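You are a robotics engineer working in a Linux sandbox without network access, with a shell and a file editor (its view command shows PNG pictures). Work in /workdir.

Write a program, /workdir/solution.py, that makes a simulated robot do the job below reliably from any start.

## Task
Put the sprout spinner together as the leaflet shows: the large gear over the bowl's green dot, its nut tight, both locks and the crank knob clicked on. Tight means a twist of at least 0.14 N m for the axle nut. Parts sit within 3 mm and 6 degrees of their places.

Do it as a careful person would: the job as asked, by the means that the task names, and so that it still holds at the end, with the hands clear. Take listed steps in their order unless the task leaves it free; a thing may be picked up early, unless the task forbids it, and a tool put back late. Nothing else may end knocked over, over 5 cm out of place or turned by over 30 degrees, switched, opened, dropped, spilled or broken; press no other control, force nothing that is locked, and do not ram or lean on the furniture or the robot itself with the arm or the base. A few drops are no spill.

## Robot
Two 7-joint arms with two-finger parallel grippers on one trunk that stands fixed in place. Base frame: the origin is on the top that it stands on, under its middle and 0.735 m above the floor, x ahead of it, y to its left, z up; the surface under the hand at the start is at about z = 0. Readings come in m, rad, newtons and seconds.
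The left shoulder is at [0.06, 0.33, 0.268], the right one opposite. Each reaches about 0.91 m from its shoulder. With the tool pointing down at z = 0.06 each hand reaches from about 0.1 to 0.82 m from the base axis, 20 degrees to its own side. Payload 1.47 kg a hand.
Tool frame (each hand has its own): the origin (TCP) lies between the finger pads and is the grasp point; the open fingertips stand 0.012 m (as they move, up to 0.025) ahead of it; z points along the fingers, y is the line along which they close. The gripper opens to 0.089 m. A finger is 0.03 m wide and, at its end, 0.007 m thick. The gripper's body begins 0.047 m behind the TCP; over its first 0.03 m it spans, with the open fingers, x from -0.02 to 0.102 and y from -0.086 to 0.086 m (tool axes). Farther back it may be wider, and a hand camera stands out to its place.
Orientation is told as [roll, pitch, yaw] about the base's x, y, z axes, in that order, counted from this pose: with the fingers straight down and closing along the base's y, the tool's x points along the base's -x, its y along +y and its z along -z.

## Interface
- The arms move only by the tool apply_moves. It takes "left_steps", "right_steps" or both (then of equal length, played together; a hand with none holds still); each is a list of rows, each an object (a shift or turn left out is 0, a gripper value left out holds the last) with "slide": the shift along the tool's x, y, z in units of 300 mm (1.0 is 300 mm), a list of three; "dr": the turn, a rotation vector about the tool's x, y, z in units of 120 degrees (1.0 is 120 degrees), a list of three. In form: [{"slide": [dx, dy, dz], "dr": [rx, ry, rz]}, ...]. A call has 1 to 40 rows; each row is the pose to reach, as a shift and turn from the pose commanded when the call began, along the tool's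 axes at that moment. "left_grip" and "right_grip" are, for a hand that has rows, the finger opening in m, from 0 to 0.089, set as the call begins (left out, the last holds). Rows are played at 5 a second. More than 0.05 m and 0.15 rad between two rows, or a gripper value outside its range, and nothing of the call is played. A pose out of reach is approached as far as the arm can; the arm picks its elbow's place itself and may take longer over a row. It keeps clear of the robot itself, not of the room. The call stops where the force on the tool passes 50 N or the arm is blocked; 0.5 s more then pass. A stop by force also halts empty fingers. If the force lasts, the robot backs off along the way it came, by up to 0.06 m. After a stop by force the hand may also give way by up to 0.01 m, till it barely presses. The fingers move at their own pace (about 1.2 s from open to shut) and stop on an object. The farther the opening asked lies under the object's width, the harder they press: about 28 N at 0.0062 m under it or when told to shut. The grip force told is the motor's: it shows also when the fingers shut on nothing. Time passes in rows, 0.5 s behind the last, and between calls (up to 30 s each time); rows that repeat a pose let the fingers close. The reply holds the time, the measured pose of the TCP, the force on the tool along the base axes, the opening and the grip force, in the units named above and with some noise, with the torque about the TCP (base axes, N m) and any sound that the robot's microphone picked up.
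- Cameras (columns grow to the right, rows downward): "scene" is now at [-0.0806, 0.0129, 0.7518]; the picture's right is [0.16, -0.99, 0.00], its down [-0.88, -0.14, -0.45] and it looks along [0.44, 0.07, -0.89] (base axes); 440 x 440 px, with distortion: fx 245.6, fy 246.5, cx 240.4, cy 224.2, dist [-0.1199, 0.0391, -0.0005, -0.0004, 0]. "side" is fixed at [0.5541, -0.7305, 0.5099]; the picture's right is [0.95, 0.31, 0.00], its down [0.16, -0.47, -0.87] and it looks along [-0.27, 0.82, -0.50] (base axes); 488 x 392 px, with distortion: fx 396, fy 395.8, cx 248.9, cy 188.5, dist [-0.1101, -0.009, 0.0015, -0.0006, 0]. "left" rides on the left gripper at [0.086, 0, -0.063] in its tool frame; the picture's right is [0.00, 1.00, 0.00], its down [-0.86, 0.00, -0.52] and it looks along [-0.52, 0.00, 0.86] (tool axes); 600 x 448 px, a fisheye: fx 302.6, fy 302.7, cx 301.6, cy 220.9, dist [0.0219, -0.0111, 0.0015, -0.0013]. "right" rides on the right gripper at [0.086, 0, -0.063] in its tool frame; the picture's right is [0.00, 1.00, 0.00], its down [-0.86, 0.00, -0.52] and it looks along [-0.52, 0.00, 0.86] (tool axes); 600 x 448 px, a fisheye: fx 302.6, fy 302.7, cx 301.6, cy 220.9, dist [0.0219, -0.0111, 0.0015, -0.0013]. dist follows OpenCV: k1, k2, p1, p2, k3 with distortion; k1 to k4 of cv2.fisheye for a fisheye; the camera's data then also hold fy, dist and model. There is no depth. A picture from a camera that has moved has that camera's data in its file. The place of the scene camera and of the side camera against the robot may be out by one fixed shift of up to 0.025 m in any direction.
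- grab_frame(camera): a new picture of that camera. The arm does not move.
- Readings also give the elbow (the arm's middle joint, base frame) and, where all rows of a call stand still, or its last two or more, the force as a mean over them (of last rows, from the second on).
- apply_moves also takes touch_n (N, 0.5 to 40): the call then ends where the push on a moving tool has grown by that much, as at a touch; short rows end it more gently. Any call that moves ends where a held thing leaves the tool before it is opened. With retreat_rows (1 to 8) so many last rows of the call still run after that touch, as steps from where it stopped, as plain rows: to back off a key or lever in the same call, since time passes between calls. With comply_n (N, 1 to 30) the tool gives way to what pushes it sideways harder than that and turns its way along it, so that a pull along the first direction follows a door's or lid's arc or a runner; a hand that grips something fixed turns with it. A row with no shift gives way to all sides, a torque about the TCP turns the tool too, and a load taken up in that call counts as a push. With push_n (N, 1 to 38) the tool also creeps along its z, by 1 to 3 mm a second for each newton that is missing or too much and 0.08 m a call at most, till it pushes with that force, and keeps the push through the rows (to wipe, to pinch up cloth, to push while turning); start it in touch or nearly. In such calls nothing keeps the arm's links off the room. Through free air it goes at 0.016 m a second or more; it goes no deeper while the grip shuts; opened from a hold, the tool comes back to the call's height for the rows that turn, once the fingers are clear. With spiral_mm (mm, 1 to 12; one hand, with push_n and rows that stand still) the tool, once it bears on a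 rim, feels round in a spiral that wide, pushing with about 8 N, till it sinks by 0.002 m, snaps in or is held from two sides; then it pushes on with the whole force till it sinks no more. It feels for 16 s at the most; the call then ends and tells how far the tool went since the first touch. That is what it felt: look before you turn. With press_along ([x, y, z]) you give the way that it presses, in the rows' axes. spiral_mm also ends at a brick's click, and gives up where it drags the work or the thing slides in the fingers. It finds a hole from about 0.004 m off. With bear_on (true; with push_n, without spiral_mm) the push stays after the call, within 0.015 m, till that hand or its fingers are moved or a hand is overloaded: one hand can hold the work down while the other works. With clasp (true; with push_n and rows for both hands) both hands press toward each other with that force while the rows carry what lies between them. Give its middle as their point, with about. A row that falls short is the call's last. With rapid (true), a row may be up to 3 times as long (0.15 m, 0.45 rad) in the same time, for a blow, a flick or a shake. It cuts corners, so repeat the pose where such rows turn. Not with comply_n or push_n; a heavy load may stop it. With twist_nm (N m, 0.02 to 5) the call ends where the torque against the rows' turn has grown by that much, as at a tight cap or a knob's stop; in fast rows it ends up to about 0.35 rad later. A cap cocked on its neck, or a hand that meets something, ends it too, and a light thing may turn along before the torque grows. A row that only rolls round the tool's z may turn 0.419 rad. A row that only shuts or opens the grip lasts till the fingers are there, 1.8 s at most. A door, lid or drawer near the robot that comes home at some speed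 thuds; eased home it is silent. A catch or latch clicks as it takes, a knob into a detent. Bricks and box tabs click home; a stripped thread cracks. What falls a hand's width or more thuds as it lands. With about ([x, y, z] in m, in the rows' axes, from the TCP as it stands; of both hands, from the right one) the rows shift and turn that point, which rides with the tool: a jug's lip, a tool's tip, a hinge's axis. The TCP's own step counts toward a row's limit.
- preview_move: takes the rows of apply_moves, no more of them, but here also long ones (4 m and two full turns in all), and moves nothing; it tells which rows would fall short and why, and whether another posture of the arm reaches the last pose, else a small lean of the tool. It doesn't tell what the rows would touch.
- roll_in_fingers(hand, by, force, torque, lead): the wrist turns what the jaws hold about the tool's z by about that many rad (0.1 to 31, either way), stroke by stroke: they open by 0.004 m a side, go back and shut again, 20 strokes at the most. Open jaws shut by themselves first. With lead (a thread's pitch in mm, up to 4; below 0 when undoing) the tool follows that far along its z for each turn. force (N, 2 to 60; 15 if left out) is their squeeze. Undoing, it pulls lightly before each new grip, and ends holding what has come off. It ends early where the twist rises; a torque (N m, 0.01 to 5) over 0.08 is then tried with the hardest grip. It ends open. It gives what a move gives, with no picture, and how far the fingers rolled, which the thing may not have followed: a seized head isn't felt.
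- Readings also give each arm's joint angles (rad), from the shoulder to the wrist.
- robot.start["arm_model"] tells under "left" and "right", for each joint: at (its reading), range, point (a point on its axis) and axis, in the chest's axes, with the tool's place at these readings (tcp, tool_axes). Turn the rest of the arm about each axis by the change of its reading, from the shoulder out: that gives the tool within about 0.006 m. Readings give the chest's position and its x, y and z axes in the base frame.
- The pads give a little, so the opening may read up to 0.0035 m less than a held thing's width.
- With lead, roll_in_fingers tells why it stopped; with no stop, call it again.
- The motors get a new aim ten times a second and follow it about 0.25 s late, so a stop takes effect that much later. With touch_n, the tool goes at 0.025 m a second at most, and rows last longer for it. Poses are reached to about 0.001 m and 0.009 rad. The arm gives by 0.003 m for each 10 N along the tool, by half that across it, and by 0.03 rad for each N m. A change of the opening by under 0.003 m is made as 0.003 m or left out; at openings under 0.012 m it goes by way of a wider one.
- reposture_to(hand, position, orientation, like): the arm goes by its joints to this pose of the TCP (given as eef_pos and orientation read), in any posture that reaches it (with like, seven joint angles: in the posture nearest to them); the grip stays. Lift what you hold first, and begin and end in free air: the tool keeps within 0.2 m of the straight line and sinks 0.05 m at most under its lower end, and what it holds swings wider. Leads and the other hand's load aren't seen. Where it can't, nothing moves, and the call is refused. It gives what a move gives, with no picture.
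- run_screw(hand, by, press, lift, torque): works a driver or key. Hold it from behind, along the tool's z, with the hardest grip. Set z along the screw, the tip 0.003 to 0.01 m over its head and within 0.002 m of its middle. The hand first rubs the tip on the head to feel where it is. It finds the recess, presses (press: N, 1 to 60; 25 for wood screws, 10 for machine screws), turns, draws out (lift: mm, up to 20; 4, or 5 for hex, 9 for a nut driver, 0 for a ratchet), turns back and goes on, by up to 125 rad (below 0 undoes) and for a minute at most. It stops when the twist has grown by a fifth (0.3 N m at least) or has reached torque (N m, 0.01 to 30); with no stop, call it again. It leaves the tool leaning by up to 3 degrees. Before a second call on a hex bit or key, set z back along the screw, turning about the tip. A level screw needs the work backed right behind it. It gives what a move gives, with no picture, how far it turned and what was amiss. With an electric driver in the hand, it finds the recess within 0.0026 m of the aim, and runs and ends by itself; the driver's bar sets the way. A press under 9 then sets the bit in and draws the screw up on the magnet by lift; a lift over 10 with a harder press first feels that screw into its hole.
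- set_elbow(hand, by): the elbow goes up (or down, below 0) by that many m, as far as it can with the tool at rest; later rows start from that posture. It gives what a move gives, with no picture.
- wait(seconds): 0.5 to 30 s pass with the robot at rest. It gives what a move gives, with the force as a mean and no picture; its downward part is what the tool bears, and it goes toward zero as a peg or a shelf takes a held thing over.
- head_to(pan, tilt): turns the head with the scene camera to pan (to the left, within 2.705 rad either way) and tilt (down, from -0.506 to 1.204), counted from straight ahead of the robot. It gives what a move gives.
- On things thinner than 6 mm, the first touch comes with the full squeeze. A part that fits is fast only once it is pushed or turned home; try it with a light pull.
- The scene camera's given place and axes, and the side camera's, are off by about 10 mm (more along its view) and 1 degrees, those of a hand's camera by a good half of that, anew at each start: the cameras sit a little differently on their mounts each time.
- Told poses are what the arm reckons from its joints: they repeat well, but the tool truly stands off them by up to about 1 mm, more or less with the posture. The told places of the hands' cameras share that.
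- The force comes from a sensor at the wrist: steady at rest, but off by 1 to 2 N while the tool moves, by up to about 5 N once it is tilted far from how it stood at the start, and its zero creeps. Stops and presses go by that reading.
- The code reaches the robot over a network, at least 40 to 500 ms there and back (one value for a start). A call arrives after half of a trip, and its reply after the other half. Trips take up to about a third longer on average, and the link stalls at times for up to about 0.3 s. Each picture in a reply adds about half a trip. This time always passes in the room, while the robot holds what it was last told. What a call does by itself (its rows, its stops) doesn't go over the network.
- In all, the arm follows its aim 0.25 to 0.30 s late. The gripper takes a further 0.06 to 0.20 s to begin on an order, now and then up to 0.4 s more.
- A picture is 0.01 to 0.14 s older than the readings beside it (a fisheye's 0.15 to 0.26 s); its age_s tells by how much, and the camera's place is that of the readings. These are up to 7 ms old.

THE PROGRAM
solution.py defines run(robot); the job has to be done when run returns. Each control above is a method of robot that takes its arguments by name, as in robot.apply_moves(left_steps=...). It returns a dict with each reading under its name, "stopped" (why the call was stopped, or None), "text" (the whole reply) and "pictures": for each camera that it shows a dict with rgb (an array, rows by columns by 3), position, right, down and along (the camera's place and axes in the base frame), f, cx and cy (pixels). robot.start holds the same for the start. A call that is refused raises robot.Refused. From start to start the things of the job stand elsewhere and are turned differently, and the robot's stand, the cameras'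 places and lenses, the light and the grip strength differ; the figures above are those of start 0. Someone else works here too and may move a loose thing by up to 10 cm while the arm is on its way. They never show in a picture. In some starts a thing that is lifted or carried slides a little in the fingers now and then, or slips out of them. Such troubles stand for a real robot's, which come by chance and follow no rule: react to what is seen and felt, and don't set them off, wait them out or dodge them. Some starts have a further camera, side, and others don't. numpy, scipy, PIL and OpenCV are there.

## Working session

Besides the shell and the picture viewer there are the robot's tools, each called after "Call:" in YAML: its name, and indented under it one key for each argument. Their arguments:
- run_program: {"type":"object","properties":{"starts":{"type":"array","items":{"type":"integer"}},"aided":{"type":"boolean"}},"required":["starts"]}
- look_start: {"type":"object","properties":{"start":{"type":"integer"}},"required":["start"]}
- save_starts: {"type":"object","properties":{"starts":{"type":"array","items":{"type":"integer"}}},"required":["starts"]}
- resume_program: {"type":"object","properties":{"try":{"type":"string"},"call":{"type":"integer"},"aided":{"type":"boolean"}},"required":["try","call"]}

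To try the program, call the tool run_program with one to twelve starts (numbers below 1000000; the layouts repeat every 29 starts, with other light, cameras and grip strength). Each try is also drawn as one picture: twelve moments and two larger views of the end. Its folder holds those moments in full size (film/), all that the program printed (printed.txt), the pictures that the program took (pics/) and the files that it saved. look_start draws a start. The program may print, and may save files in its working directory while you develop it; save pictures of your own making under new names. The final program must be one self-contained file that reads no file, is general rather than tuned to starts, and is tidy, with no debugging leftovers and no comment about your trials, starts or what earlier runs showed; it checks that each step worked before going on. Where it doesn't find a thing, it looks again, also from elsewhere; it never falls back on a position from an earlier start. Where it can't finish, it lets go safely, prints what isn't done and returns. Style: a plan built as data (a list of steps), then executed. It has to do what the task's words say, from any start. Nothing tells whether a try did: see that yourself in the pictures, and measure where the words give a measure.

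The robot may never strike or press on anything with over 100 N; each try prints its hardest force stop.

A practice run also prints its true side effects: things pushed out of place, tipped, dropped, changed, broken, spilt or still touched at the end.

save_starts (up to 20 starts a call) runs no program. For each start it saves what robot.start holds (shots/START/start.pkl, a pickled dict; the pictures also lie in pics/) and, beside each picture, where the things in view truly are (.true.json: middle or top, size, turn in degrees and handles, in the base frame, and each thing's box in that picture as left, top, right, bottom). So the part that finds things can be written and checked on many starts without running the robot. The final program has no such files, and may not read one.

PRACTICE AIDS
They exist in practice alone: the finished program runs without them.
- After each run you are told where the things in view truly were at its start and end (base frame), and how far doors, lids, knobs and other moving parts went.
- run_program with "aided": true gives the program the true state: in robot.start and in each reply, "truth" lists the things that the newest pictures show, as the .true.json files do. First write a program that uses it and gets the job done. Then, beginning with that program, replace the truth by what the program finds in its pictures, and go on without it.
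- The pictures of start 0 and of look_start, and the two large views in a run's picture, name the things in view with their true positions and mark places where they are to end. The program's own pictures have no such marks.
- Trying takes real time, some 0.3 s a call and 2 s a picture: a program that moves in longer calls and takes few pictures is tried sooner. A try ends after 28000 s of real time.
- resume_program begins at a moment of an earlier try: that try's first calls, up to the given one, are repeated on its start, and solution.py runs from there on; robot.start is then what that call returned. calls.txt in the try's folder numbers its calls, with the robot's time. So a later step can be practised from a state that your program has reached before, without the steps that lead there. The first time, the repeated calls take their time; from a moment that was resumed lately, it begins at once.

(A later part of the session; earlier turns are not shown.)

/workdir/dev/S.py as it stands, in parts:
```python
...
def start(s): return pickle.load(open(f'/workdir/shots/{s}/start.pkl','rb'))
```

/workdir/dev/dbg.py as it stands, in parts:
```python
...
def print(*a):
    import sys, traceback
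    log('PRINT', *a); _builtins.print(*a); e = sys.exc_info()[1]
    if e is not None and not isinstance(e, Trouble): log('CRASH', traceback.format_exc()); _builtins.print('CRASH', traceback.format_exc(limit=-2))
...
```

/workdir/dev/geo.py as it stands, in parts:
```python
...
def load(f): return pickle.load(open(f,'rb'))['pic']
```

```bash
cd /workdir; ls runs/031_start159 | head -20; grep -n -E "^ *(7[3-9]|80)\b" runs/031_start159/calls.txt | cut -c1-400; grep -n "STEP\|TROUBLE\|Recursion" runs/031_start159/log.txt | head -20; cat dev/rec.py; cat dev/dbg.py
```

```text
calls.pkl
calls.txt
film
film.png
log.txt
pics
printed.txt
solution.py
start.pkl
step10.pkl
step11.pkl
step3.pkl
step4.pkl
step5.pkl
step6.pkl
step7.pkl
step8.pkl
step9.pkl
v0004.pkl
v0006.pkl
73:73 134.6 s reposture_to
74:74 135.0 s grab_frame
75:75 137.3 s reposture_to
76:76 141.2 s reposture_to
77:77 143.2 s reposture_to
78:78 144.7 s reposture_to
79:79 146.2 s reposture_to
80:80 148.1 s reposture_to
1:=== STEP 0 look over the table call 0 t=0
28:=== STEP 1 calibrate the hand cameras call 13 t=18
44:< calibrate TROUBLE the bowl is lost: the left camera does not show it where it was
45:< calibrate_cameras TROUBLE the bowl is lost: the left camera does not show it where it was
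121:=== STEP 2 find the bowl and its green dot call 69 t=118
1173:RecursionError: maximum recursion depth exceeded
1194:=== STEP 3 basket onto the centre pin call 1065 t=1183
1256:=== STEP 4 drive disc onto the basket call 1105 t=1267
1312:=== STEP 5 lid on, its axle over the green dot call 1139 t=1335
1369:=== STEP 6 click the first lock on call 1174 t=1406
1433:=== STEP 7 click the second lock on call 1212 t=1488
1481:=== STEP 8 slide the spinner out if it stands too close for turning the nut call 1240 t=1550
1482:=== STEP 9 small gear onto the shaft call 1240 t=1550
1546:=== STEP 10 capsize call 1282 t=1635
1585:=== STEP 11 large gear onto the axle call 1304 t=1686
1612:< locate TROUBLE the large gear is lost: it is not where it was seen
1670:< locate TROUBLE the large gear is lost: it is not where it was seen
1728:< locate TROUBLE the large gear is lost: it is not where it was seen
1781:< locate TROUBLE the large gear is lost: it is not where it was seen
1838:< locate TROUBLE the large gear is lost: it is not where it was seen
import pickle as _pickle, time as _time, os as _os, builtins as _builtins
_log = open('log.txt', 'w', buffering=1)
def log(*a): _builtins.print(*a, file=_log)


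class Recorder:
    """Practice only: logs every call and keeps every picture with the readings beside it."""
    def __init__(self, robot):
        self.robot, self.Refused, self.start, self.n = robot, robot.Refused, robot.start, 0
        self.last, self.tag, self.shots, self.t0 = robot.start, '', 0, _time.time()
        self.calls = open('calls.pkl', 'wb')
    def __getattr__(self, name):
        def call(**k):
            short = {a: (len(v) if a.endswith('steps') else np.round(v, 4).tolist() if not isinstance(v, (str, bool)) else v) for a, v in k.items() if a not in ('position', 'orientation', 'like')}
            self.n += 1
            try: r = getattr(self.robot, name)(**k)
            except self.Refused as e:
                log(f'  #{self.n} REFUSED', name, short, e); _pickle.dump((self.n, name, k, str(e)), self.calls); self.calls.flush(); raise
            _pickle.dump((self.n, name, k, {a: v for a, v in r.items() if a != 'pictures'}), self.calls); self.calls.flush()
            if name == 'grab_frame':
                if r.get('truth'): self.on_truth(r['truth'])
                self.shots += 1
                _pickle.dump({'pic': r['pictures'][k['camera']], 'cam': k['camera'], 'truth': r.get('truth'), 'tag': self.tag, 'state': self.state(),
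                              'read': {a: v for a, v in self.last.items() if a not in ('pictures', 'arm_model')}}, open(f'v{self.n:04d}.pkl', 'wb'))
                log(f'  #{self.n} snap {k["camera"]} {self.tag}')
            elif name == 'preview_move':
                if 'every row' not in r['text']: log(f'  #{self.n} preview', short, r['text'][:400].replace('\n', ' | '))
            else:
                self.last = r; h = k.get('hand') or ('left' if 'left_steps' in k else 'right')
                known = ('time', 'chest', 'head pan', 'left_', 'right_', 'stops so far', 'left joints allow', 'right joints allow')
                extra = [l for l in r['text'].split('\n') if not l.startswith(known)]
                f = lambda a, s=1, d=1: np.round(np.array(r[h + '_' + a]) * s, d).tolist()
                log(f'  #{self.n} t={r["time"]:.1f} w={_time.time() - self.t0:.0f} {name[:6]} {short} p{f("eef_pos", 1000)} F{f("contact_force")} M{f("moment", 1, 2)} gap {f("finger_gap", 1000)} q{f("joint angles", 1, 2)}', *extra)
            return r
        return call
# ---- practice only: tracing
_R = None
_NAMES = {'bowl': 'spinner bowl', 'basket': 'spinner basket', 'drive disc': 'drive disc', 'lid': 'spinner lid', 'small gear': 'small gear',
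          'large gear': 'large gear', 'lock': 'lid lock', 'nut': 'axle nut', 'knob': 'black crank knob'}
_truth = {}
def _vs(thing, T=None):
    T = thing.pose if T is None else T
    mid = carry(T, thing.kind.middle); s = f'{thing.kind.name} mid{np.round(mid * 1000, 1).tolist()} tilt {tilt_of(T) / DEG:.1f} yaw {yaw_of(T) / DEG:.1f}'
    c = [t for t in _truth.get('t', []) if t['name'].startswith(_NAMES.get(thing.kind.name, '?'))]
    if c:
        t = min(c, key=lambda t: length(np.array(t.get('centre', t.get('middle', [9, 9, 9]))) - mid))
        if 'centre' in t: s += f" ERR{np.round((carry(T, Z * (thing.kind.skin[:, 2].max() / 2)) - t['centre']) * 1000, 1).tolist()} ttilt {t.get('tilt', 0)} tyaw {t.get('yaw')}"
    return s
def _trace(name, after=None, owner=None):
    f = getattr(owner, name) if owner else globals()[name]
    def g(*a, **k):
        old = _R.tag; _R.tag = name if not owner else old; t0 = _time.process_time()
        if not owner: log(f'> {name}', *[x.kind.name for x in a if hasattr(x, 'kind')], *[x.name for x in a if isinstance(x, Arm)])
        try: r = f(*a, **k)
        except Trouble as e:
            log(f'< {name} TROUBLE {e}'); raise
        finally: _R.tag = old
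        if after: log(f'< {name} cpu {_time.process_time() - t0:.1f}', after(r, *a, **k))
        return r
    g.__name__ = name
    if owner: setattr(owner, name, g)
    else: globals()[name] = g
    return g
def _grip(r, space, thing, seat):
    arm, band, tool, site = r; g = inverse(thing.pose) @ tool; k = thing.kind
    c = carry(inverse(g), np.array([*band.at, np.mean(band.z)]) * MM)
    return (f"{arm.name} {'SPARE ' * k.bands.index(band)}a{math.atan2(-(g[:3, 2] @ np.cross(g[:3, 1], Z)), -g[2, 2]) / DEG:.0f} u{c[0] * 1000:.0f} d{(fingertip(band.shut) - c[2]) * 1000:.1f} "
            f"t{tilt_of(tool @ spin(X, math.pi)) / DEG:.0f} " + ('SEAT' if site is seat else f'RELAY{tilt_of(site.pose) / DEG:.0f} {np.round(place_of(site.pose), 3).tolist()}'))
_fits = []
_fit0 = fit
def fit(*a, **k):
    r = _fit0(*a, **k); _fits.append(r); del _fits[:-9]; return r
def _last(): return f'q {_fits[-1].quality:.2f} seen {_fits[-1].share_seen:.2f}'
_refine0 = refine
def refine(kind, T, views, leeway, **k):
    r = _refine0(kind, T, views, leeway, **k)
    if _R.tag in ('inspect', 'find_spinner', 'find_crank_pin') and (_R.tag != 'inspect' or leeway[2] < MM): log(f'   refine q {r.quality:.2f} seen {r.share_seen:.2f}', _vs(Thing(kind, r.pose)))
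    return r
_hold0 = check_hold
def check_hold(arm, view):
    h0 = arm.hold; _fits.clear(); _hold0(arm, view); d = untwist(inverse(h0) @ arm.hold)
    log('< check_hold', f'q {_fits[0].quality:.2f} seen {_fits[0].share_seen:.2f} far {max(f.quality for f in _fits[1:]):.2f}', 'change', np.round(np.r_[d[:3] * 1000, d[3:] / DEG], 1).tolist(), _vs(arm.load))
_marks0 = mark_evidence
def mark_evidence(kind, T, views):
    r = _marks0(kind, T, views)
    if _R.tag == 'find_crank_pin': log('   marks', np.round(np.sort(r[1])[-3:], 2).tolist())
    return r
_snap0 = Workspace.snap
def _snap(space, arm):
    _R.state = lambda: {'parts': [(t.kind.name, t.pose) for t in space.parts], 'mounted': [space.parts.index(t) for t in space.mounted],
                        'boards': [(b.kind.solids[0].core, b.pose) for b in space.boards],
                        'loads': [(space.parts.index(a.load) if a.load else None, a.hold) for a in space.arms],
                        'offsets': [a.camera.offset for a in space.arms], 'fallen': [t.fallen for t in space.parts]}
    return _snap0(space, arm)
Workspace.snap = _snap
_trace('chart_table', lambda r, space: ''.join('\n     ' + _vs(t) for t in space.parts))
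_trace('calibrate', lambda r, space, arm, bowl: f'{np.round(untwist(arm.camera.mount) * 1000, 1).tolist()}')
_trace('locate', lambda r, space, thing: _vs(thing))
_trace('best_nearby', lambda r, space, thing, views: f'q {r.quality:.2f} ' + _vs(thing, r.pose))
_trace('next_move', _grip)
_trace('best_slide', lambda r, space, seat: f'{np.round(r * 1000).tolist()}')
_trace('take_hold')
_trace('pick_up', lambda r, space, thing, arm, band, tool: _last() + ' ' + _vs(thing))
_trace('check_spinner', lambda r, space, view: f'{r} ' + _last() + ' ' + _vs(spinner_body(space), _fits[-1].pose))
_trace('find_crank_pin', lambda r, space: _vs(space.mounted_part(LARGE_GEAR)))
_trace('calibrate_cameras', lambda r, space: f'{np.round(space.arms[0].camera.offset * 1000, 2).tolist()}')
_trace('inspect', lambda r, space, thing, seat: _vs(thing))
_trace('slide_on', lambda r, arm, seat, target: f'{r} short {(arm.load.pose[2, 3] - target[2, 3]) * 1000:.1f} off {np.round(place_of(arm.load.pose - target)[:2] * 1000, 1).tolist()}')
for _n in ('put_down', 'carry_to', 'let_go', 'find_spinner', 'tell_ends_apart', 'photograph_table', 'push_with_fingertips', 'lift_clear', 'give_up', 'recognise_aloft'): _trace(_n)
_trace('travel', owner=Workspace)
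_carry_out0 = carry_out
class _P(_pickle.Pickler):
    def persistent_id(self, o):
        if isinstance(o, Kind) and o.name != 'board': return o.name
        if isinstance(o, Recorder): return 'robot'
class _U(_pickle.Unpickler):
    def persistent_load(self, i): return _R if i == 'robot' else next(k for k in (*PARTS, POLE, FLANGE, BOARD) if k.name == i)
    def find_class(self, m, n): return globals()[n] if n in ('Workspace', 'Link', 'Arm', 'Chain', 'Camera', 'Thing', 'Kind', 'Solid', 'Room', 'View', 'Band') else super().find_class(m, n)
def carry_out(space, step):
    i = PLAN.index(step); log(f'=== STEP {i} {step.text} call {_R.n} t={space.link.reading["time"]:.0f}'); _R.tag = step.action.__name__
    if i >= 3:
        try:
            keep = space.overview, space.link.reading, space.room.field
            space.overview, space.link.reading, space.room.field = [], {k: v for k, v in keep[1].items() if k != 'pictures'}, None
            _P(open(f'step{i}.pkl', 'wb')).dump(space)
        except Exception as e: log('checkpoint failed', e)
        space.overview, space.link.reading, space.room.field = keep
    return _carry_out0(space, step)
def print(*a):
    import sys, traceback
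    log('PRINT', *a); _builtins.print(*a); e = sys.exc_info()[1]
    if e is not None and not isinstance(e, Trouble): log('CRASH', traceback.format_exc()); _builtins.print('CRASH', traceback.format_exc(limit=-2))
PLAN = [Step(s.text, globals()[s.action.__name__] if s.action.__name__ != 'g' else s.action, s.arguments) for s in PLAN]
_run0 = run
def run(robot):
    global _R, PLAN
    import sys, types, traceback
    m = types.ModuleType(__name__); m.__dict__.update(globals()); sys.modules.setdefault(__name__, m)
    _R = Recorder(robot); _R.on_truth = lambda t: _truth.update(t=t)
    _pickle.dump(robot.start, open('start.pkl', 'wb'))
    try:
        if 'RESUME' not in globals(): return _run0(_R)
        space = _U(open(RESUME[0], 'rb')).load(); space.link.reading = robot.start
        space.room.field = (ndimage.distance_transform_edt(space.room.heights[..., None] <= np.arange(0, TALLEST + 0.2, CELL)) - 0.5) * CELL
        for step in PLAN[RESUME[1]:RESUME[2]]:
            if not carry_out(space, step): return print('not done')
    except Exception:
        log(traceback.format_exc()); _builtins.print(traceback.format_exc(limit=-3))
    finally: log(f'=== END t={_R.last["time"]:.0f} wall {_time.time() - _R.t0:.0f}')
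```

```bash
cd /workdir; cat > dev/t130.py <<'EOF'
import pickle, sys, glob, numpy as np
def calls(path):
    f = open(path, 'rb')
    while True:
        try: yield pickle.load(f)
        except Exception: return
if len(sys.argv) > 1:
    for n, name, k, r in calls(f'/workdir/runs/{sys.argv[1]}/calls.pkl'):
        if name == 'reposture_to' and (int(sys.argv[2]) <= n <= int(sys.argv[3])):
            print(n, 'like', np.round(k['like'], 2), 'got', r if isinstance(r, str) else np.round(r[k['hand'] + '_joint angles'], 2))
else:
    devs = []
    for p in sorted(glob.glob('/workdir/runs/0[23]*/calls.pkl')):
        prev = {}
        for n, name, k, r in calls(p):
            if name == 'reposture_to' and not isinstance(r, str) and 'like' in k:
                d = np.abs(np.array(k['like']) - r[k['hand'] + '_joint angles'])
                devs.append(d.max())
                if d.max() > 0.6 and not ('031_start159' in p and n > 80): print(p.split('/')[3], n, 'like', np.round(k['like'], 2), 'got', np.round(r[k['hand'] + '_joint angles'], 2), r['stopped'])
    devs = np.array(devs); print(len(devs), np.percentile(devs, [50, 80, 90, 95, 99]))
EOF
python dev/t130.py 031_start159 72 82; python dev/t130.py | tail -40; sed -n 1160,1194p runs/031_start159/log.txt | cut -c1-220
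```

```text
72 like [ 0.24 -0.48  0.    2.64  0.3   1.45 -2.66] got [ 0.24 -0.48  0.    2.64  0.3   1.45 -2.66]
73 like [ 1.08 -0.62  0.    2.83 -0.18  1.15 -0.57] got [ 1.05 -0.62  0.02  2.83 -0.17  1.15 -0.58]
75 like [ 1.15 -0.77  0.02  2.72 -0.31  1.17 -0.5 ] got [ 1.13 -0.77  0.04  2.72 -0.29  1.16 -0.52]
76 like [ 1.96 -1.44  0.    2.52 -0.76  1.59 -1.11] got [ 0.42 -1.02  0.12  2.15 -2.78 -1.17  0.82]
77 like [ 1.13 -1.03  0.06  2.56 -1.5   0.11 -0.03] got [ 0.77 -0.98  0.37  2.24 -2.88 -0.23  1.62]
78 like [ 1.31 -1.01  0.18  2.6  -1.55  0.58  0.37] got [ 0.39 -1.19  0.57  2.28 -2.61 -0.3   1.84]
79 like [ 1.12 -1.12  0.29  2.62 -1.42  0.54  0.48] got [ 0.13 -1.38  0.45  2.35 -2.12 -0.48  1.55]
80 like [ 0.99 -1.21  0.23  2.66 -1.17  0.45  0.33] got [ 0.02 -1.35  0.35  2.35 -2.1  -0.59  1.58]
81 like [ 0.93 -1.2   0.18  2.66 -1.16  0.4   0.34] got [-0.12 -1.34  0.31  2.39 -1.92 -0.69  1.43]
82 like [ 0.86 -1.19  0.16  2.68 -1.07  0.35  0.27] got [-0.14 -1.29  0.31  2.4  -1.92 -0.69  1.42]
023_start10 308 like [ 1.23 -0.5   0.    2.71 -0.6   1.08  2.01] got [-0.44 -0.7   0.02  2.76 -0.23  1.38  2.48] stopped (right hand): the held thing left the tool; the commanded pose is now the measured one
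023_start2 252 like [ 0.68  0.1   0.    2.33 -0.12  0.97 -0.29] got [ 0.69 -0.14  0.01  2.67 -0.38  0.56 -1.46] stopped (right hand): the force on the tool passed its limit at 50 N (the readings are from after the stop); the commanded pose is now the measured one
023_start2 356 like [ 0.24 -0.05  0.    2.55 -0.    0.64  0.76] got [ 0.34 -0.13 -0.09  2.24 -0.02  0.99  1.46] stopped (right hand): the force on the tool passed its limit at 50 N (the readings are from after the stop); the commanded pose is now the measured one
023_start2 357 like [ 0.24 -0.05  0.    2.55 -0.    0.64  2.59] got [ 0.3  -0.14 -0.06  2.28 -0.03  0.91  1.87] stopped (right hand): the force on the tool passed its limit at 50 N (the readings are from after the stop); the commanded pose is now the measured one
023_start2 358 like [ 0.24 -0.05  0.    2.55  0.    0.64 -1.6 ] got [ 0.36 -0.13 -0.14  2.3   0.01  0.89  0.35] stopped (right hand): the force on the tool passed its limit at 61 N (the readings are from after the stop); the commanded pose is now the measured one
023_start5 302 like [ 1.04 -0.62  0.    2.82 -0.75  1.11 -1.1 ] got [ 0.21 -0.57  0.02  2.74 -0.42  1.39 -0.73] stopped (right hand): the held thing left the tool; the commanded pose is now the measured one
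024_start6 504 like [-0.36 -0.24  0.    1.99  0.22  1.57 -1.94] got [-0.43 -0.62 -0.02  2.32  0.21  1.37 -1.28] stopped (right hand): the held thing left the tool; the commanded pose is now the measured one
027_start28 94 like [ 0.83 -0.42  0.    2.61 -0.15  0.89  1.19] got [-0.47 -0.2  -0.07  2.4   0.    0.96  1.05] stopped (left hand): the held thing left the tool; the commanded pose is now the measured one
027_start38 86 like [ 1.7  -1.42  0.07  2.09 -0.7   1.89 -0.99] got [ 2.98 -1.11  0.32  1.92 -1.02  2.83 -0.17] None
027_start70 100 like [ 0.14 -0.75  0.    2.59 -0.05  1.44 -0.37] got [-0.36 -0.15 -0.01  1.98 -0.01  1.43 -0.13] stopped (left hand): the held thing left the tool; the commanded pose is now the measured one
028_start125 87 like [ 1.7  -1.41  0.07  2.09 -0.7   1.89 -0.99] got [ 2.98 -1.11  0.32  1.92 -1.03  2.83 -0.18] None
029_start130 422 like [ 0.2  -0.76 -0.    2.51 -0.82  1.66  1.06] got [-0.41 -0.   -0.08  2.09 -0.02  1.25  0.34] stopped (right hand): the held thing left the tool; the commanded pose is now the measured one
031_start149 48 like [ 1.29 -1.33  0.03  2.29 -0.62  2.43 -0.58] got [-1.36 -1.04  0.11  2.17 -2.87 -1.5   0.47] None
031_start157 242 like [1.12 0.18 0.01 2.25 0.06 0.73 0.3 ] got [ 1.22  0.34 -0.02  2.04  0.05  0.8   1.97] stopped (left hand): the held thing left the tool; the commanded pose is now the measured one
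031_start159 76 like [ 1.96 -1.44  0.    2.52 -0.76  1.59 -1.11] got [ 0.42 -1.02  0.12  2.15 -2.78 -1.17  0.82] None
031_start159 77 like [ 1.13 -1.03  0.06  2.56 -1.5   0.11 -0.03] got [ 0.77 -0.98  0.37  2.24 -2.88 -0.23  1.62] None
031_start159 78 like [ 1.31 -1.01  0.18  2.6  -1.55  0.58  0.37] got [ 0.39 -1.19  0.57  2.28 -2.61 -0.3   1.84] None
031_start159 79 like [ 1.12 -1.12  0.29  2.62 -1.42  0.54  0.48] got [ 0.13 -1.38  0.45  2.35 -2.12 -0.48  1.55] None
031_start159 80 like [ 0.99 -1.21  0.23  2.66 -1.17  0.45  0.33] got [ 0.02 -1.35  0.35  2.35 -2.1  -0.59  1.58] None
18221 [0.02363449 0.05622003 0.101      1.17282039 1.17282039]
    ~~~~~~~~~^^^^^^^^^^^^^^^^^^^^^^^^^^^^^^^^^^^^^^^^^^^^^^^^^^^^^^^^^^^^^^^^^^^^^^^^^^^^^^^^^^^^
    for chunk in iterable:
                 ^^^^^^^^
    yield from _iterencode_dict(o, _current_indent_level)
    yield from chunks
    yield from chunks
    yield buf + _floatstr(value)
                ~~~~~~~~~^^^^^^^
RecursionError: maximum recursion depth exceeded

> locate bowl
  #1053 t=1158.7 w=1173 repost {'hand': 'right'} p[479.5, -280.0, 692.2] F[-0.1, 0.3, 0.8] M[0.03, 0.09, -0.07] gap 88.8 q[-0.08, -0.74, 0.17, 2.12, -0.97, 0.39, 1.45]
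  #1054 t=1161.1 w=1176 repost {'hand': 'right'} p[480.1, -330.8, 360.0] F[-0.1, 0.0, 0.2] M[0.01, 0.0, 0.02] gap 88.8 q[0.01, -0.19, -0.01, 1.87, -0.0, 1.47, 1.46]
  #1055 t=1163.9 w=1180 repost {'hand': 'left'} p[239.0, -198.4, 139.9] F[0.0, 0.3, -0.1] M[-0.02, 0.02, 0.03] gap 88.8 q[1.02, 0.58, 0.05, 1.53, 0.45, 1.34, -2.24]
  #1056 snap left locate
> best_nearby bowl
< best_nearby cpu 0.1 q 0.60 bowl mid[199.6, -198.8, 42.8] tilt 0.0 yaw 81.7 ERR[-0.4, 0.2, -0.5] ttilt 0 tyaw -99.0
  #1057 t=1167.2 w=1187 repost {'hand': 'left'} p[465.9, 221.6, 360.3] F[0.2, 0.2, 0.5] M[-0.03, 0.04, 0.01] gap 88.8 q[0.28, -0.19, -0.01, 1.87, -0.0, 1.47, -2.24]
  #1058 t=1169.5 w=1190 repost {'hand': 'right'} p[240.4, -185.1, 179.7] F[0.4, 0.1, 0.2] M[0.0, 0.06, 0.03] gap 88.8 q[0.62, -0.57, -0.0, 2.67, 0.06, 1.3, 0.24]
  #1059 t=1170.7 w=1192 repost {'hand': 'right'} p[240.7, -185.4, 140.3] F[-0.1, 0.7, 0.1] M[-0.09, 0.0, 0.07] gap 88.8 q[0.61, -0.5, 0.0, 2.74, 0.07, 1.16, 0.23]
  #1060 snap right locate
> best_nearby bowl
< best_nearby cpu 0.1 q 0.52 bowl mid[199.6, -199.1, 42.8] tilt 0.0 yaw 81.4 ERR[-0.4, -0.1, -0.5] ttilt 0 tyaw -99.0
< locate cpu 0.6 bowl mid[199.6, -199.1, 42.8] tilt 0.0 yaw 81.4 ERR[-0.4, -0.1, -0.5] ttilt 0 tyaw -99.0
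  #1061 t=1174.2 w=1198 repost {'hand': 'right'} p[290.2, -92.7, 264.2] F[0.4, 0.4, 0.1] M[-0.05, 0.08, 0.03] gap 88.8 q[0.8, -0.56, 0.02, 2.47, -0.02, 1.16, 0.16]
  #1062 t=1176.8 w=1202 repost {'hand': 'right'} p[140.3, -136.4, 451.8] F[0.2, 0.2, -0.2] M[0.0, 0.05, 0.03] gap 88.8 q[1.36, -1.2, 0.02, 2.35, -0.18, 1.52, -0.24]
  #1063 t=1179.8 w=1205 repost {'hand': 'right'} p[155.3, -303.7, 492.4] F[0.2, 0.3, -0.1] M[-0.01, 0.06, 0.05] gap 88.8 q[0.18, -1.19, -0.48, 2.2, 0.49, 2.01, -2.08]
  #1064 t=1183.2 w=1210 repost {'hand': 'right'} p[-25.6, -188.6, 245.9] F[0.4, 0.3, 0.2] M[-0.03, 0.09, 0.02] gap 88.8 q[2.34, -1.0, 0.04, 2.71, -0.16, 1.62, -0.78]
  #1065 snap right find_green_dot
=== STEP 3 basket onto the centre pin call 1065 t=1183
```

```bash
cd /workdir; cat > dev/t131.py <<'EOF'
import pickle, sys, glob, numpy as np
def calls(path):
    f = open(path, 'rb')
    while True:
        try: yield pickle.load(f)
        except Exception: return
rows = []
for p in sorted(glob.glob('/workdir/runs/0[23]*/calls.pkl')):
    for n, name, k, r in calls(p):
        if name == 'reposture_to' and 'like' in k and not ('031_start159' in p and 76 < n < 1053):
            if isinstance(r, str): rows.append((*k['like'], -1, k['hand'] == 'left', *k['position']))
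            elif not r['stopped']: rows.append((*k['like'], np.abs(np.array(k['like']) - r[k['hand'] + '_joint angles']).max(), k['hand'] == 'left', *k['position']))
a = np.array(rows); np.set_printoptions(suppress=True, precision=2, linewidth=200)
print(len(a), 'refused', (a[:, 7] < 0).sum())
print(a[a[:, 1] < -1.15][np.argsort(a[a[:, 1] < -1.15][:, 1])])
print('dev>0.3'); print(a[a[:, 7] > 0.3])
s = pickle.load(open('/workdir/runs/031_start159/start.pkl', 'rb')); print(s['arm_model']['right']['range'])
EOF
python dev/t131.py | head -90;  python dev/t130.py 031_start149 46 56; python dev/t130.py 027_start38 84 92
```

```text
17287 refused 74
[[-0.5  -1.9   0.03  2.49 -0.61  2.25 -1.66 -1.    0.   -0.06 -0.42  0.37]
 [ 1.47 -1.88  0.08  3.   -1.29  1.92  0.6  -1.    1.    0.3   0.36  0.39]
 [ 1.47 -1.88  0.08  3.   -1.29  1.92  0.6  -1.    1.    0.3   0.36  0.39]
 [ 2.01 -1.83  0.    2.23 -0.39  1.89 -0.57  1.83  0.    0.16 -0.3   0.49]
 [ 1.01 -1.74  0.    3.09 -1.74  2.04  1.88 -1.    0.    0.26 -0.49  0.45]
 [ 2.6  -1.57  0.    2.66  0.07  0.79 -0.94  0.03  0.   -0.14 -0.22  0.55]
 [ 2.14 -1.49  0.2   2.82 -1.17  2.2  -0.69 -1.    0.    0.24 -0.25  0.43]
 [ 2.14 -1.49  0.2   2.82 -1.17  2.2  -0.69 -1.    0.    0.24 -0.25  0.43]
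 [ 1.96 -1.44  0.    2.52 -0.76  1.59 -1.11  2.75  0.    0.17 -0.15  0.46]
 [ 1.7  -1.42  0.07  2.09 -0.7   1.89 -0.99  1.28  0.    0.2  -0.29  0.56]
 [ 0.91 -1.42  0.    2.63 -0.39  1.78  1.14  0.07  1.    0.21  0.3   0.34]
 [ 1.7  -1.41  0.07  2.09 -0.7   1.89 -0.99  1.28  0.    0.2  -0.29  0.56]
 [ 1.29 -1.39  0.    2.45 -0.15  1.7   0.23  0.05  0.    0.13 -0.2   0.41]
 [ 0.13 -1.37  0.    2.95  0.31  1.11 -0.64  0.01  0.    0.29 -0.24  0.27]
 [-0.11 -1.37  0.    2.76 -0.13  1.22  0.26  0.01  0.    0.29 -0.38  0.34]
 [-0.11 -1.37  0.    2.76 -0.13  1.22  0.26  0.01  0.    0.29 -0.38  0.34]
 [-0.1  -1.36  0.    2.75  0.24  1.26 -0.47  0.01  1.    0.29  0.3   0.34]
 [-0.1  -1.36  0.    2.75  0.24  1.26 -0.47  0.01  1.    0.29  0.3   0.34]
 [-0.1  -1.36  0.    2.75  0.24  1.26 -0.47  0.01  1.    0.29  0.3   0.34]
 [-0.1  -1.36  0.    2.75  0.24  1.26 -0.47  0.02  1.    0.29  0.3   0.34]
 [-0.14 -1.36  0.    2.76 -0.11  1.21  0.22  0.    0.    0.29 -0.39  0.34]
 [-0.14 -1.36  0.    2.76 -0.11  1.21  0.22  0.    0.    0.29 -0.39  0.34]
 [ 0.55 -1.36  0.    3.03 -0.06  1.21  0.21  0.02  0.    0.25 -0.23  0.21]
 [-0.15 -1.36  0.    2.76 -0.11  1.21  0.21  0.    0.    0.29 -0.39  0.34]
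 [-0.15 -1.36  0.    2.76 -0.11  1.21  0.21  0.    0.    0.29 -0.39  0.34]
 [-0.14 -1.36  0.    2.76 -0.12  1.21  0.23  0.01  0.    0.29 -0.39  0.34]
 [-0.14 -1.36  0.    2.76 -0.12  1.21  0.23  0.01  0.    0.29 -0.39  0.34]
 [-0.15 -1.36  0.    2.75  0.26  1.27 -0.51  0.01  1.    0.29  0.31  0.34]
 [-0.15 -1.36  0.    2.75  0.26  1.27 -0.51  0.01  1.    0.29  0.31  0.34]
 [-0.13 -1.36  0.    2.75  0.25  1.27 -0.5   0.01  1.    0.29  0.31  0.34]
 [-0.22 -1.35  0.    2.76 -0.07  1.2   0.13  0.01  0.    0.29 -0.4   0.34]
 [ 1.75 -1.34  0.    2.47 -0.08  1.75 -0.94  0.04  0.    0.06 -0.19  0.39]
 [ 0.84 -1.33  0.    3.01 -0.21  1.29 -2.26  0.01  0.    0.22 -0.22  0.21]
 [ 1.29 -1.33  0.03  2.29 -0.62  2.43 -0.58  3.92  0.    0.17 -0.41  0.43]
 [ 0.54 -1.32  0.    2.92  0.21  1.37 -0.88  0.01  0.    0.2  -0.19  0.23]
 [ 0.77 -1.3   0.    2.82 -0.02  1.35  0.08  0.02  0.    0.21 -0.19  0.27]
 [ 1.   -1.29  0.    2.9  -0.23  1.39  1.03  0.04  0.    0.21 -0.2   0.23]
 [ 0.98 -1.29  0.    2.58 -0.42  1.87  1.56  0.07  1.    0.21  0.3   0.34]
 [-0.24 -1.28  0.    2.87  0.52  1.41 -1.34  0.04  0.    0.27 -0.26  0.27]
 [ 0.99 -1.28  0.    2.58 -0.42  1.87  1.57  0.08  1.    0.21  0.3   0.34]
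 [ 1.71 -1.27  0.04  2.91 -0.77  1.56 -0.64  0.02  0.    0.21 -0.16  0.28]
 [-0.01 -1.25  0.    2.71 -0.35  1.26  0.73  0.02  0.    0.3  -0.4   0.34]
 [ 0.07 -1.24  0.    2.72  0.33  1.23 -0.67  0.01  1.    0.3   0.25  0.34]
 [ 0.07 -1.24  0.    2.72  0.33  1.23 -0.67  0.01  1.    0.3   0.25  0.34]
 [ 0.07 -1.24  0.    2.72  0.33  1.23 -0.67  0.01  1.    0.3   0.25  0.34]
 [-0.06 -1.24  0.    2.71  0.38  1.28 -0.8   0.01  1.    0.3   0.27  0.34]
 [ 1.47 -1.24  0.    3.06 -1.43  1.43 -0.21  0.06  0.    0.31 -0.17  0.34]
 [ 0.1  -1.24  0.    2.7  -0.39  1.3   0.83  0.01  0.    0.3  -0.39  0.34]
 [ 0.1  -1.24  0.    2.7  -0.39  1.3   0.83  0.01  0.    0.3  -0.39  0.34]
 [-0.2  -1.23  0.    2.99  0.19  1.47  1.17  0.01  1.    0.21  0.32  0.18]
 [-0.2  -1.23  0.    2.99  0.19  1.47  1.17  0.01  1.    0.21  0.32  0.18]
 [ 0.09 -1.23  0.    2.7  -0.39  1.3   0.83  0.02  0.    0.3  -0.39  0.34]
 [ 0.18 -1.23  0.    2.72  0.28  1.18 -0.56  0.01  1.    0.3   0.23  0.34]
 [ 0.18 -1.23  0.    2.72  0.28  1.18 -0.56  0.01  1.    0.3   0.23  0.34]
 [ 0.18 -1.23  0.    2.72  0.28  1.18 -0.56  0.01  1.    0.3   0.23  0.34]
 [ 0.18 -1.23  0.    2.72  0.28  1.18 -0.56  0.01  1.    0.3   0.23  0.34]
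 [ 0.24 -1.23  0.    2.73  0.25  1.16 -0.5   0.01  1.    0.3   0.22  0.34]
 [ 0.21 -1.23  0.    2.69 -0.43  1.34  0.93  0.03  0.    0.3  -0.38  0.34]
 [ 0.21 -1.23  0.    2.69 -0.43  1.34  0.93  0.03  0.    0.3  -0.38  0.34]
 [ 0.27 -1.22  0.    2.73  0.24  1.15 -0.47  0.01  1.    0.3   0.22  0.34]
 [ 0.27 -1.22  0.    2.73  0.24  1.15 -0.47  0.01  1.    0.3   0.22  0.34]
 [ 0.24 -1.22  0.    2.69 -0.44  1.35  0.96  0.03  0.    0.3  -0.37  0.34]
 [ 0.24 -1.22  0.    2.69 -0.44  1.35  0.96  0.03  0.    0.3  -0.37  0.34]
 [ 0.37 -1.21  0.    2.93  0.21  0.92 -0.41  0.    0.    0.31 -0.2   0.27]
 [ 0.03 -1.21 -0.01  2.24 -0.35  2.62  1.46  0.06  0.   -0.   -0.4   0.42]
 [ 1.62 -1.2   0.02  2.29 -0.12  1.85 -1.08  0.03  0.    0.08 -0.19  0.43]
 [ 1.4  -1.2   0.01  2.35 -0.2   1.53 -0.21  0.04  0.    0.14 -0.14  0.45]
 [-0.01 -1.19  0.    3.05  0.2   1.32  1.34  0.02  1.    0.23  0.29  0.16]
 [-0.01 -1.19  0.    3.05  0.2   1.32  1.34  0.02  1.    0.23  0.29  0.16]
 [ 1.21 -1.19  0.    2.59 -0.37  1.59  1.18  0.07  1.    0.21  0.19  0.34]
 [ 1.21 -1.19  0.    2.59 -0.37  1.59  1.18  0.07  1.    0.21  0.19  0.34]
 [ 1.05 -1.19  0.    2.86 -0.27  1.43  1.43  0.06  0.    0.21 -0.2   0.23]
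 [ 1.21 -1.18  0.    2.59 -0.37  1.58  1.18  0.07  1.    0.21  0.19  0.34]
 [-0.07 -1.18  0.    3.01  0.    1.31  0.27  0.01  1.    0.23  0.34  0.17]
 [-0.41 -1.18  0.    2.66  0.48  1.42 -1.12  0.03  0.    0.3  -0.32  0.34]
 [ 1.64 -1.18  0.    3.11 -0.78  1.38 -1.41  0.03  0.    0.21 -0.17  0.19]
 [ 1.64 -1.18  0.    3.11 -0.78  1.38 -1.41  0.03  0.    0.21 -0.17  0.18]
 [ 1.07 -1.17  0.    2.89 -0.19  1.22 -2.38  0.02  0.    0.2  -0.15  0.23]
 [-0.43 -1.17  0.    2.66  0.49  1.42 -1.14  0.04  1.    0.3   0.32  0.34]
 [ 1.39 -1.17  0.2   3.11 -1.67  1.38 -0.41  0.05  0.    0.29 -0.13  0.4 ]
 [ 0.65 -1.17  0.    2.91  0.26  0.91 -0.51  0.01  0.    0.26 -0.13  0.27]
 [-0.51 -1.16  0.    2.72 -0.11  1.05  0.22  0.    1.    0.3   0.49  0.34]
 [ 1.3  -1.15  0.    2.87 -0.23  1.27 -2.14  0.01  0.    0.16 -0.13  0.23]]
dev>0.3
[[ 1.06  0.04  0.    2.04 -0.    1.07 -0.57  0.3   1.    0.29 -0.09  0.21]
 [ 1.06  0.04  0.    2.04 -0.    1.07 -2.1   0.35  1.    0.29 -0.09  0.21]
 [ 0.01 -0.03  0.    2.4   1.05  1.69  0.68  0.36  0.    0.34 -0.11  0.25]
 [ 1.19  0.02  0.    1.72  0.    1.4   2.53  0.4   1.    0.24 -0.12  0.33]
 [ 1.    0.04  0.    2.15  0.32  1.41 -2.62  0.32  0.    0.19  0.01  0.18]
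47 like [ 0.26 -0.19  0.    1.87 -0.    1.47 -2.57] got [ 0.28 -0.2  -0.01  1.88 -0.    1.46 -2.57]
48 like [ 1.29 -1.33  0.03  2.29 -0.62  2.43 -0.58] got [-1.36 -1.04  0.11  2.17 -2.87 -1.5   0.47]
49 like [-0.1  -0.56  0.06  2.27 -1.53 -0.13 -0.  ] got [-0.1  -0.56  0.06  2.27 -1.53 -0.13 -0.  ]
50 like [ 0.53 -0.32  0.03  2.32 -0.86  0.56 -0.24] got [ 0.52 -0.31  0.04  2.31 -0.85  0.56 -0.25]
51 like [ 1.17 -0.07  0.    2.37 -0.19  1.24 -0.47] got [ 1.11 -0.08  0.06  2.37 -0.19  1.24 -0.48]
52 like [ 1.26  0.17  0.    2.1  -0.14  1.12 -0.41] got [ 1.27  0.17 -0.    2.1  -0.14  1.12 -0.41]
55 like [ 0.73 -0.2   0.    2.05  0.    1.29 -0.41] got [ 0.72 -0.2   0.01  2.05  0.    1.29 -0.42]
56 like [ 0.26 -0.31  0.    1.37  0.    2.08 -0.41] got [ 0.26 -0.3   0.    1.36  0.    2.08 -0.41]
84 like [ 1.11  0.31  0.    1.86  0.23  0.77 -0.78] got [ 1.07  0.3   0.04  1.86  0.22  0.76 -0.77]
85 like [ 0.26 -0.19  0.    1.87  0.    1.47 -0.8 ] got [ 0.27 -0.19 -0.01  1.86 -0.    1.47 -0.8 ]
86 like [ 1.7  -1.42  0.07  2.09 -0.7   1.89 -0.99] got [ 2.98 -1.11  0.32  1.92 -1.02  2.83 -0.17]
87 like [ 1.84 -0.97  0.16  2.24 -0.55  1.99 -0.47] got [ 1.78 -0.97  0.19  2.25 -0.53  1.97 -0.5 ]
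88 like [ 0.69 -0.82  0.    2.56 -0.07  1.15 -0.76] got [ 0.69 -0.82  0.    2.56 -0.06  1.15 -0.77]
89 like [ 0.44 -0.63  0.    2.86  0.    0.91 -0.61] got [ 0.44 -0.64 -0.    2.87 -0.    0.91 -0.61]
91 like [ 0.88  0.44  0.    1.97  0.8   0.36 -1.22] got [ 0.85  0.44  0.03  1.97  0.78  0.35 -1.21]Exception ignored on flushing sys.stdout:
BrokenPipeError: [Errno 32] Broken pipe
```

```bash
cd /workdir; cat runs/031_start155/printed.txt | cut -c1-200; tail -5 runs/031_start155/calls.txt; grep -n "STEP\|TROUBLE\|chart_table" runs/031_start155/log.txt | cut -c1-150 | tail -32; tail -8 runs/031_start155/log.txt | cut -c1-200; free -m
```

```text
large gear onto the axle: the large gear is lost: it is not where it was seen
large gear onto the axle: the large gear is lost: it is not where it was seen
large gear onto the axle: the large gear is lost: it is not where it was seen
large gear onto the axle: the large gear is lost: it is not where it was seen
374 705.6 s grab_frame
375 707.9 s reposture_to
376 708.0 s grab_frame
377 710.0 s reposture_to
378 710.2 s grab_frame
1:=== STEP 0 look over the table call 0 t=0
16:> chart_table
17:< chart_table cpu 9.0 
28:=== STEP 1 calibrate the hand cameras call 13 t=17
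56:> chart_table
57:< chart_table cpu 6.6 
69:=== STEP 2 find the bowl and its green dot call 35 t=59
83:=== STEP 3 basket onto the centre pin call 42 t=76
148:=== STEP 4 drive disc onto the basket call 83 t=168
206:=== STEP 5 lid on, its axle over the green dot call 119 t=237
263:=== STEP 6 click the first lock on call 154 t=302
310:=== STEP 7 click the second lock on call 181 t=358
360:=== STEP 8 slide the spinner out if it stands too close for turning the nut call 211 t=414
361:=== STEP 9 small gear onto the shaft call 211 t=414
424:=== STEP 10 capsize call 252 t=493
461:=== STEP 11 large gear onto the axle call 272 t=538
488:< locate TROUBLE the large gear is lost: it is not where it was seen
505:> chart_table
506:< chart_table cpu 1.2 
543:< locate TROUBLE the large gear is lost: it is not where it was seen
556:> chart_table
557:< chart_table cpu 0.6 
596:< locate TROUBLE the large gear is lost: it is not where it was seen
610:> chart_table
611:< chart_table cpu 0.5 
656:< locate TROUBLE the large gear is lost: it is not where it was seen
672:> chart_table
  #372 snap right photograph_table
  #373 t=705.5 w=1088 repost {'hand': 'right'} p[191.9, -110.8, 343.8] F[0.0, 1.0, -0.1] M[-0.15, -0.01, 0.04] gap 86.4 q[0.76, -0.54, -0.01, 2.2, 0.27, 1.77, -2.37]
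  #374 snap right photograph_table
  #375 t=707.9 w=1093 repost {'hand': 'right'} p[230.6, -335.5, 341.7] F[0.6, 1.0, -0.3] M[-0.12, 0.05, 0.09] gap 86.4 q[-0.34, -0.64, 0.0, 2.27, 0.2, 2.01, -2.75]
  #376 snap right photograph_table
  #377 t=710.0 w=1099 repost {'hand': 'right'} p[206.7, -523.4, 343.7] F[-0.8, 0.8, -0.3] M[-0.11, -0.16, -0.07] gap 86.4 q[-1.22, -0.73, -0.05, 2.35, 0.34, 1.67, -1.95]
  #378 snap right photograph_table
> chart_table
               total        used        free      shared  buff/cache   available
Mem:            3984         377        3521          13         330        3606
Swap:              0           0           0
```

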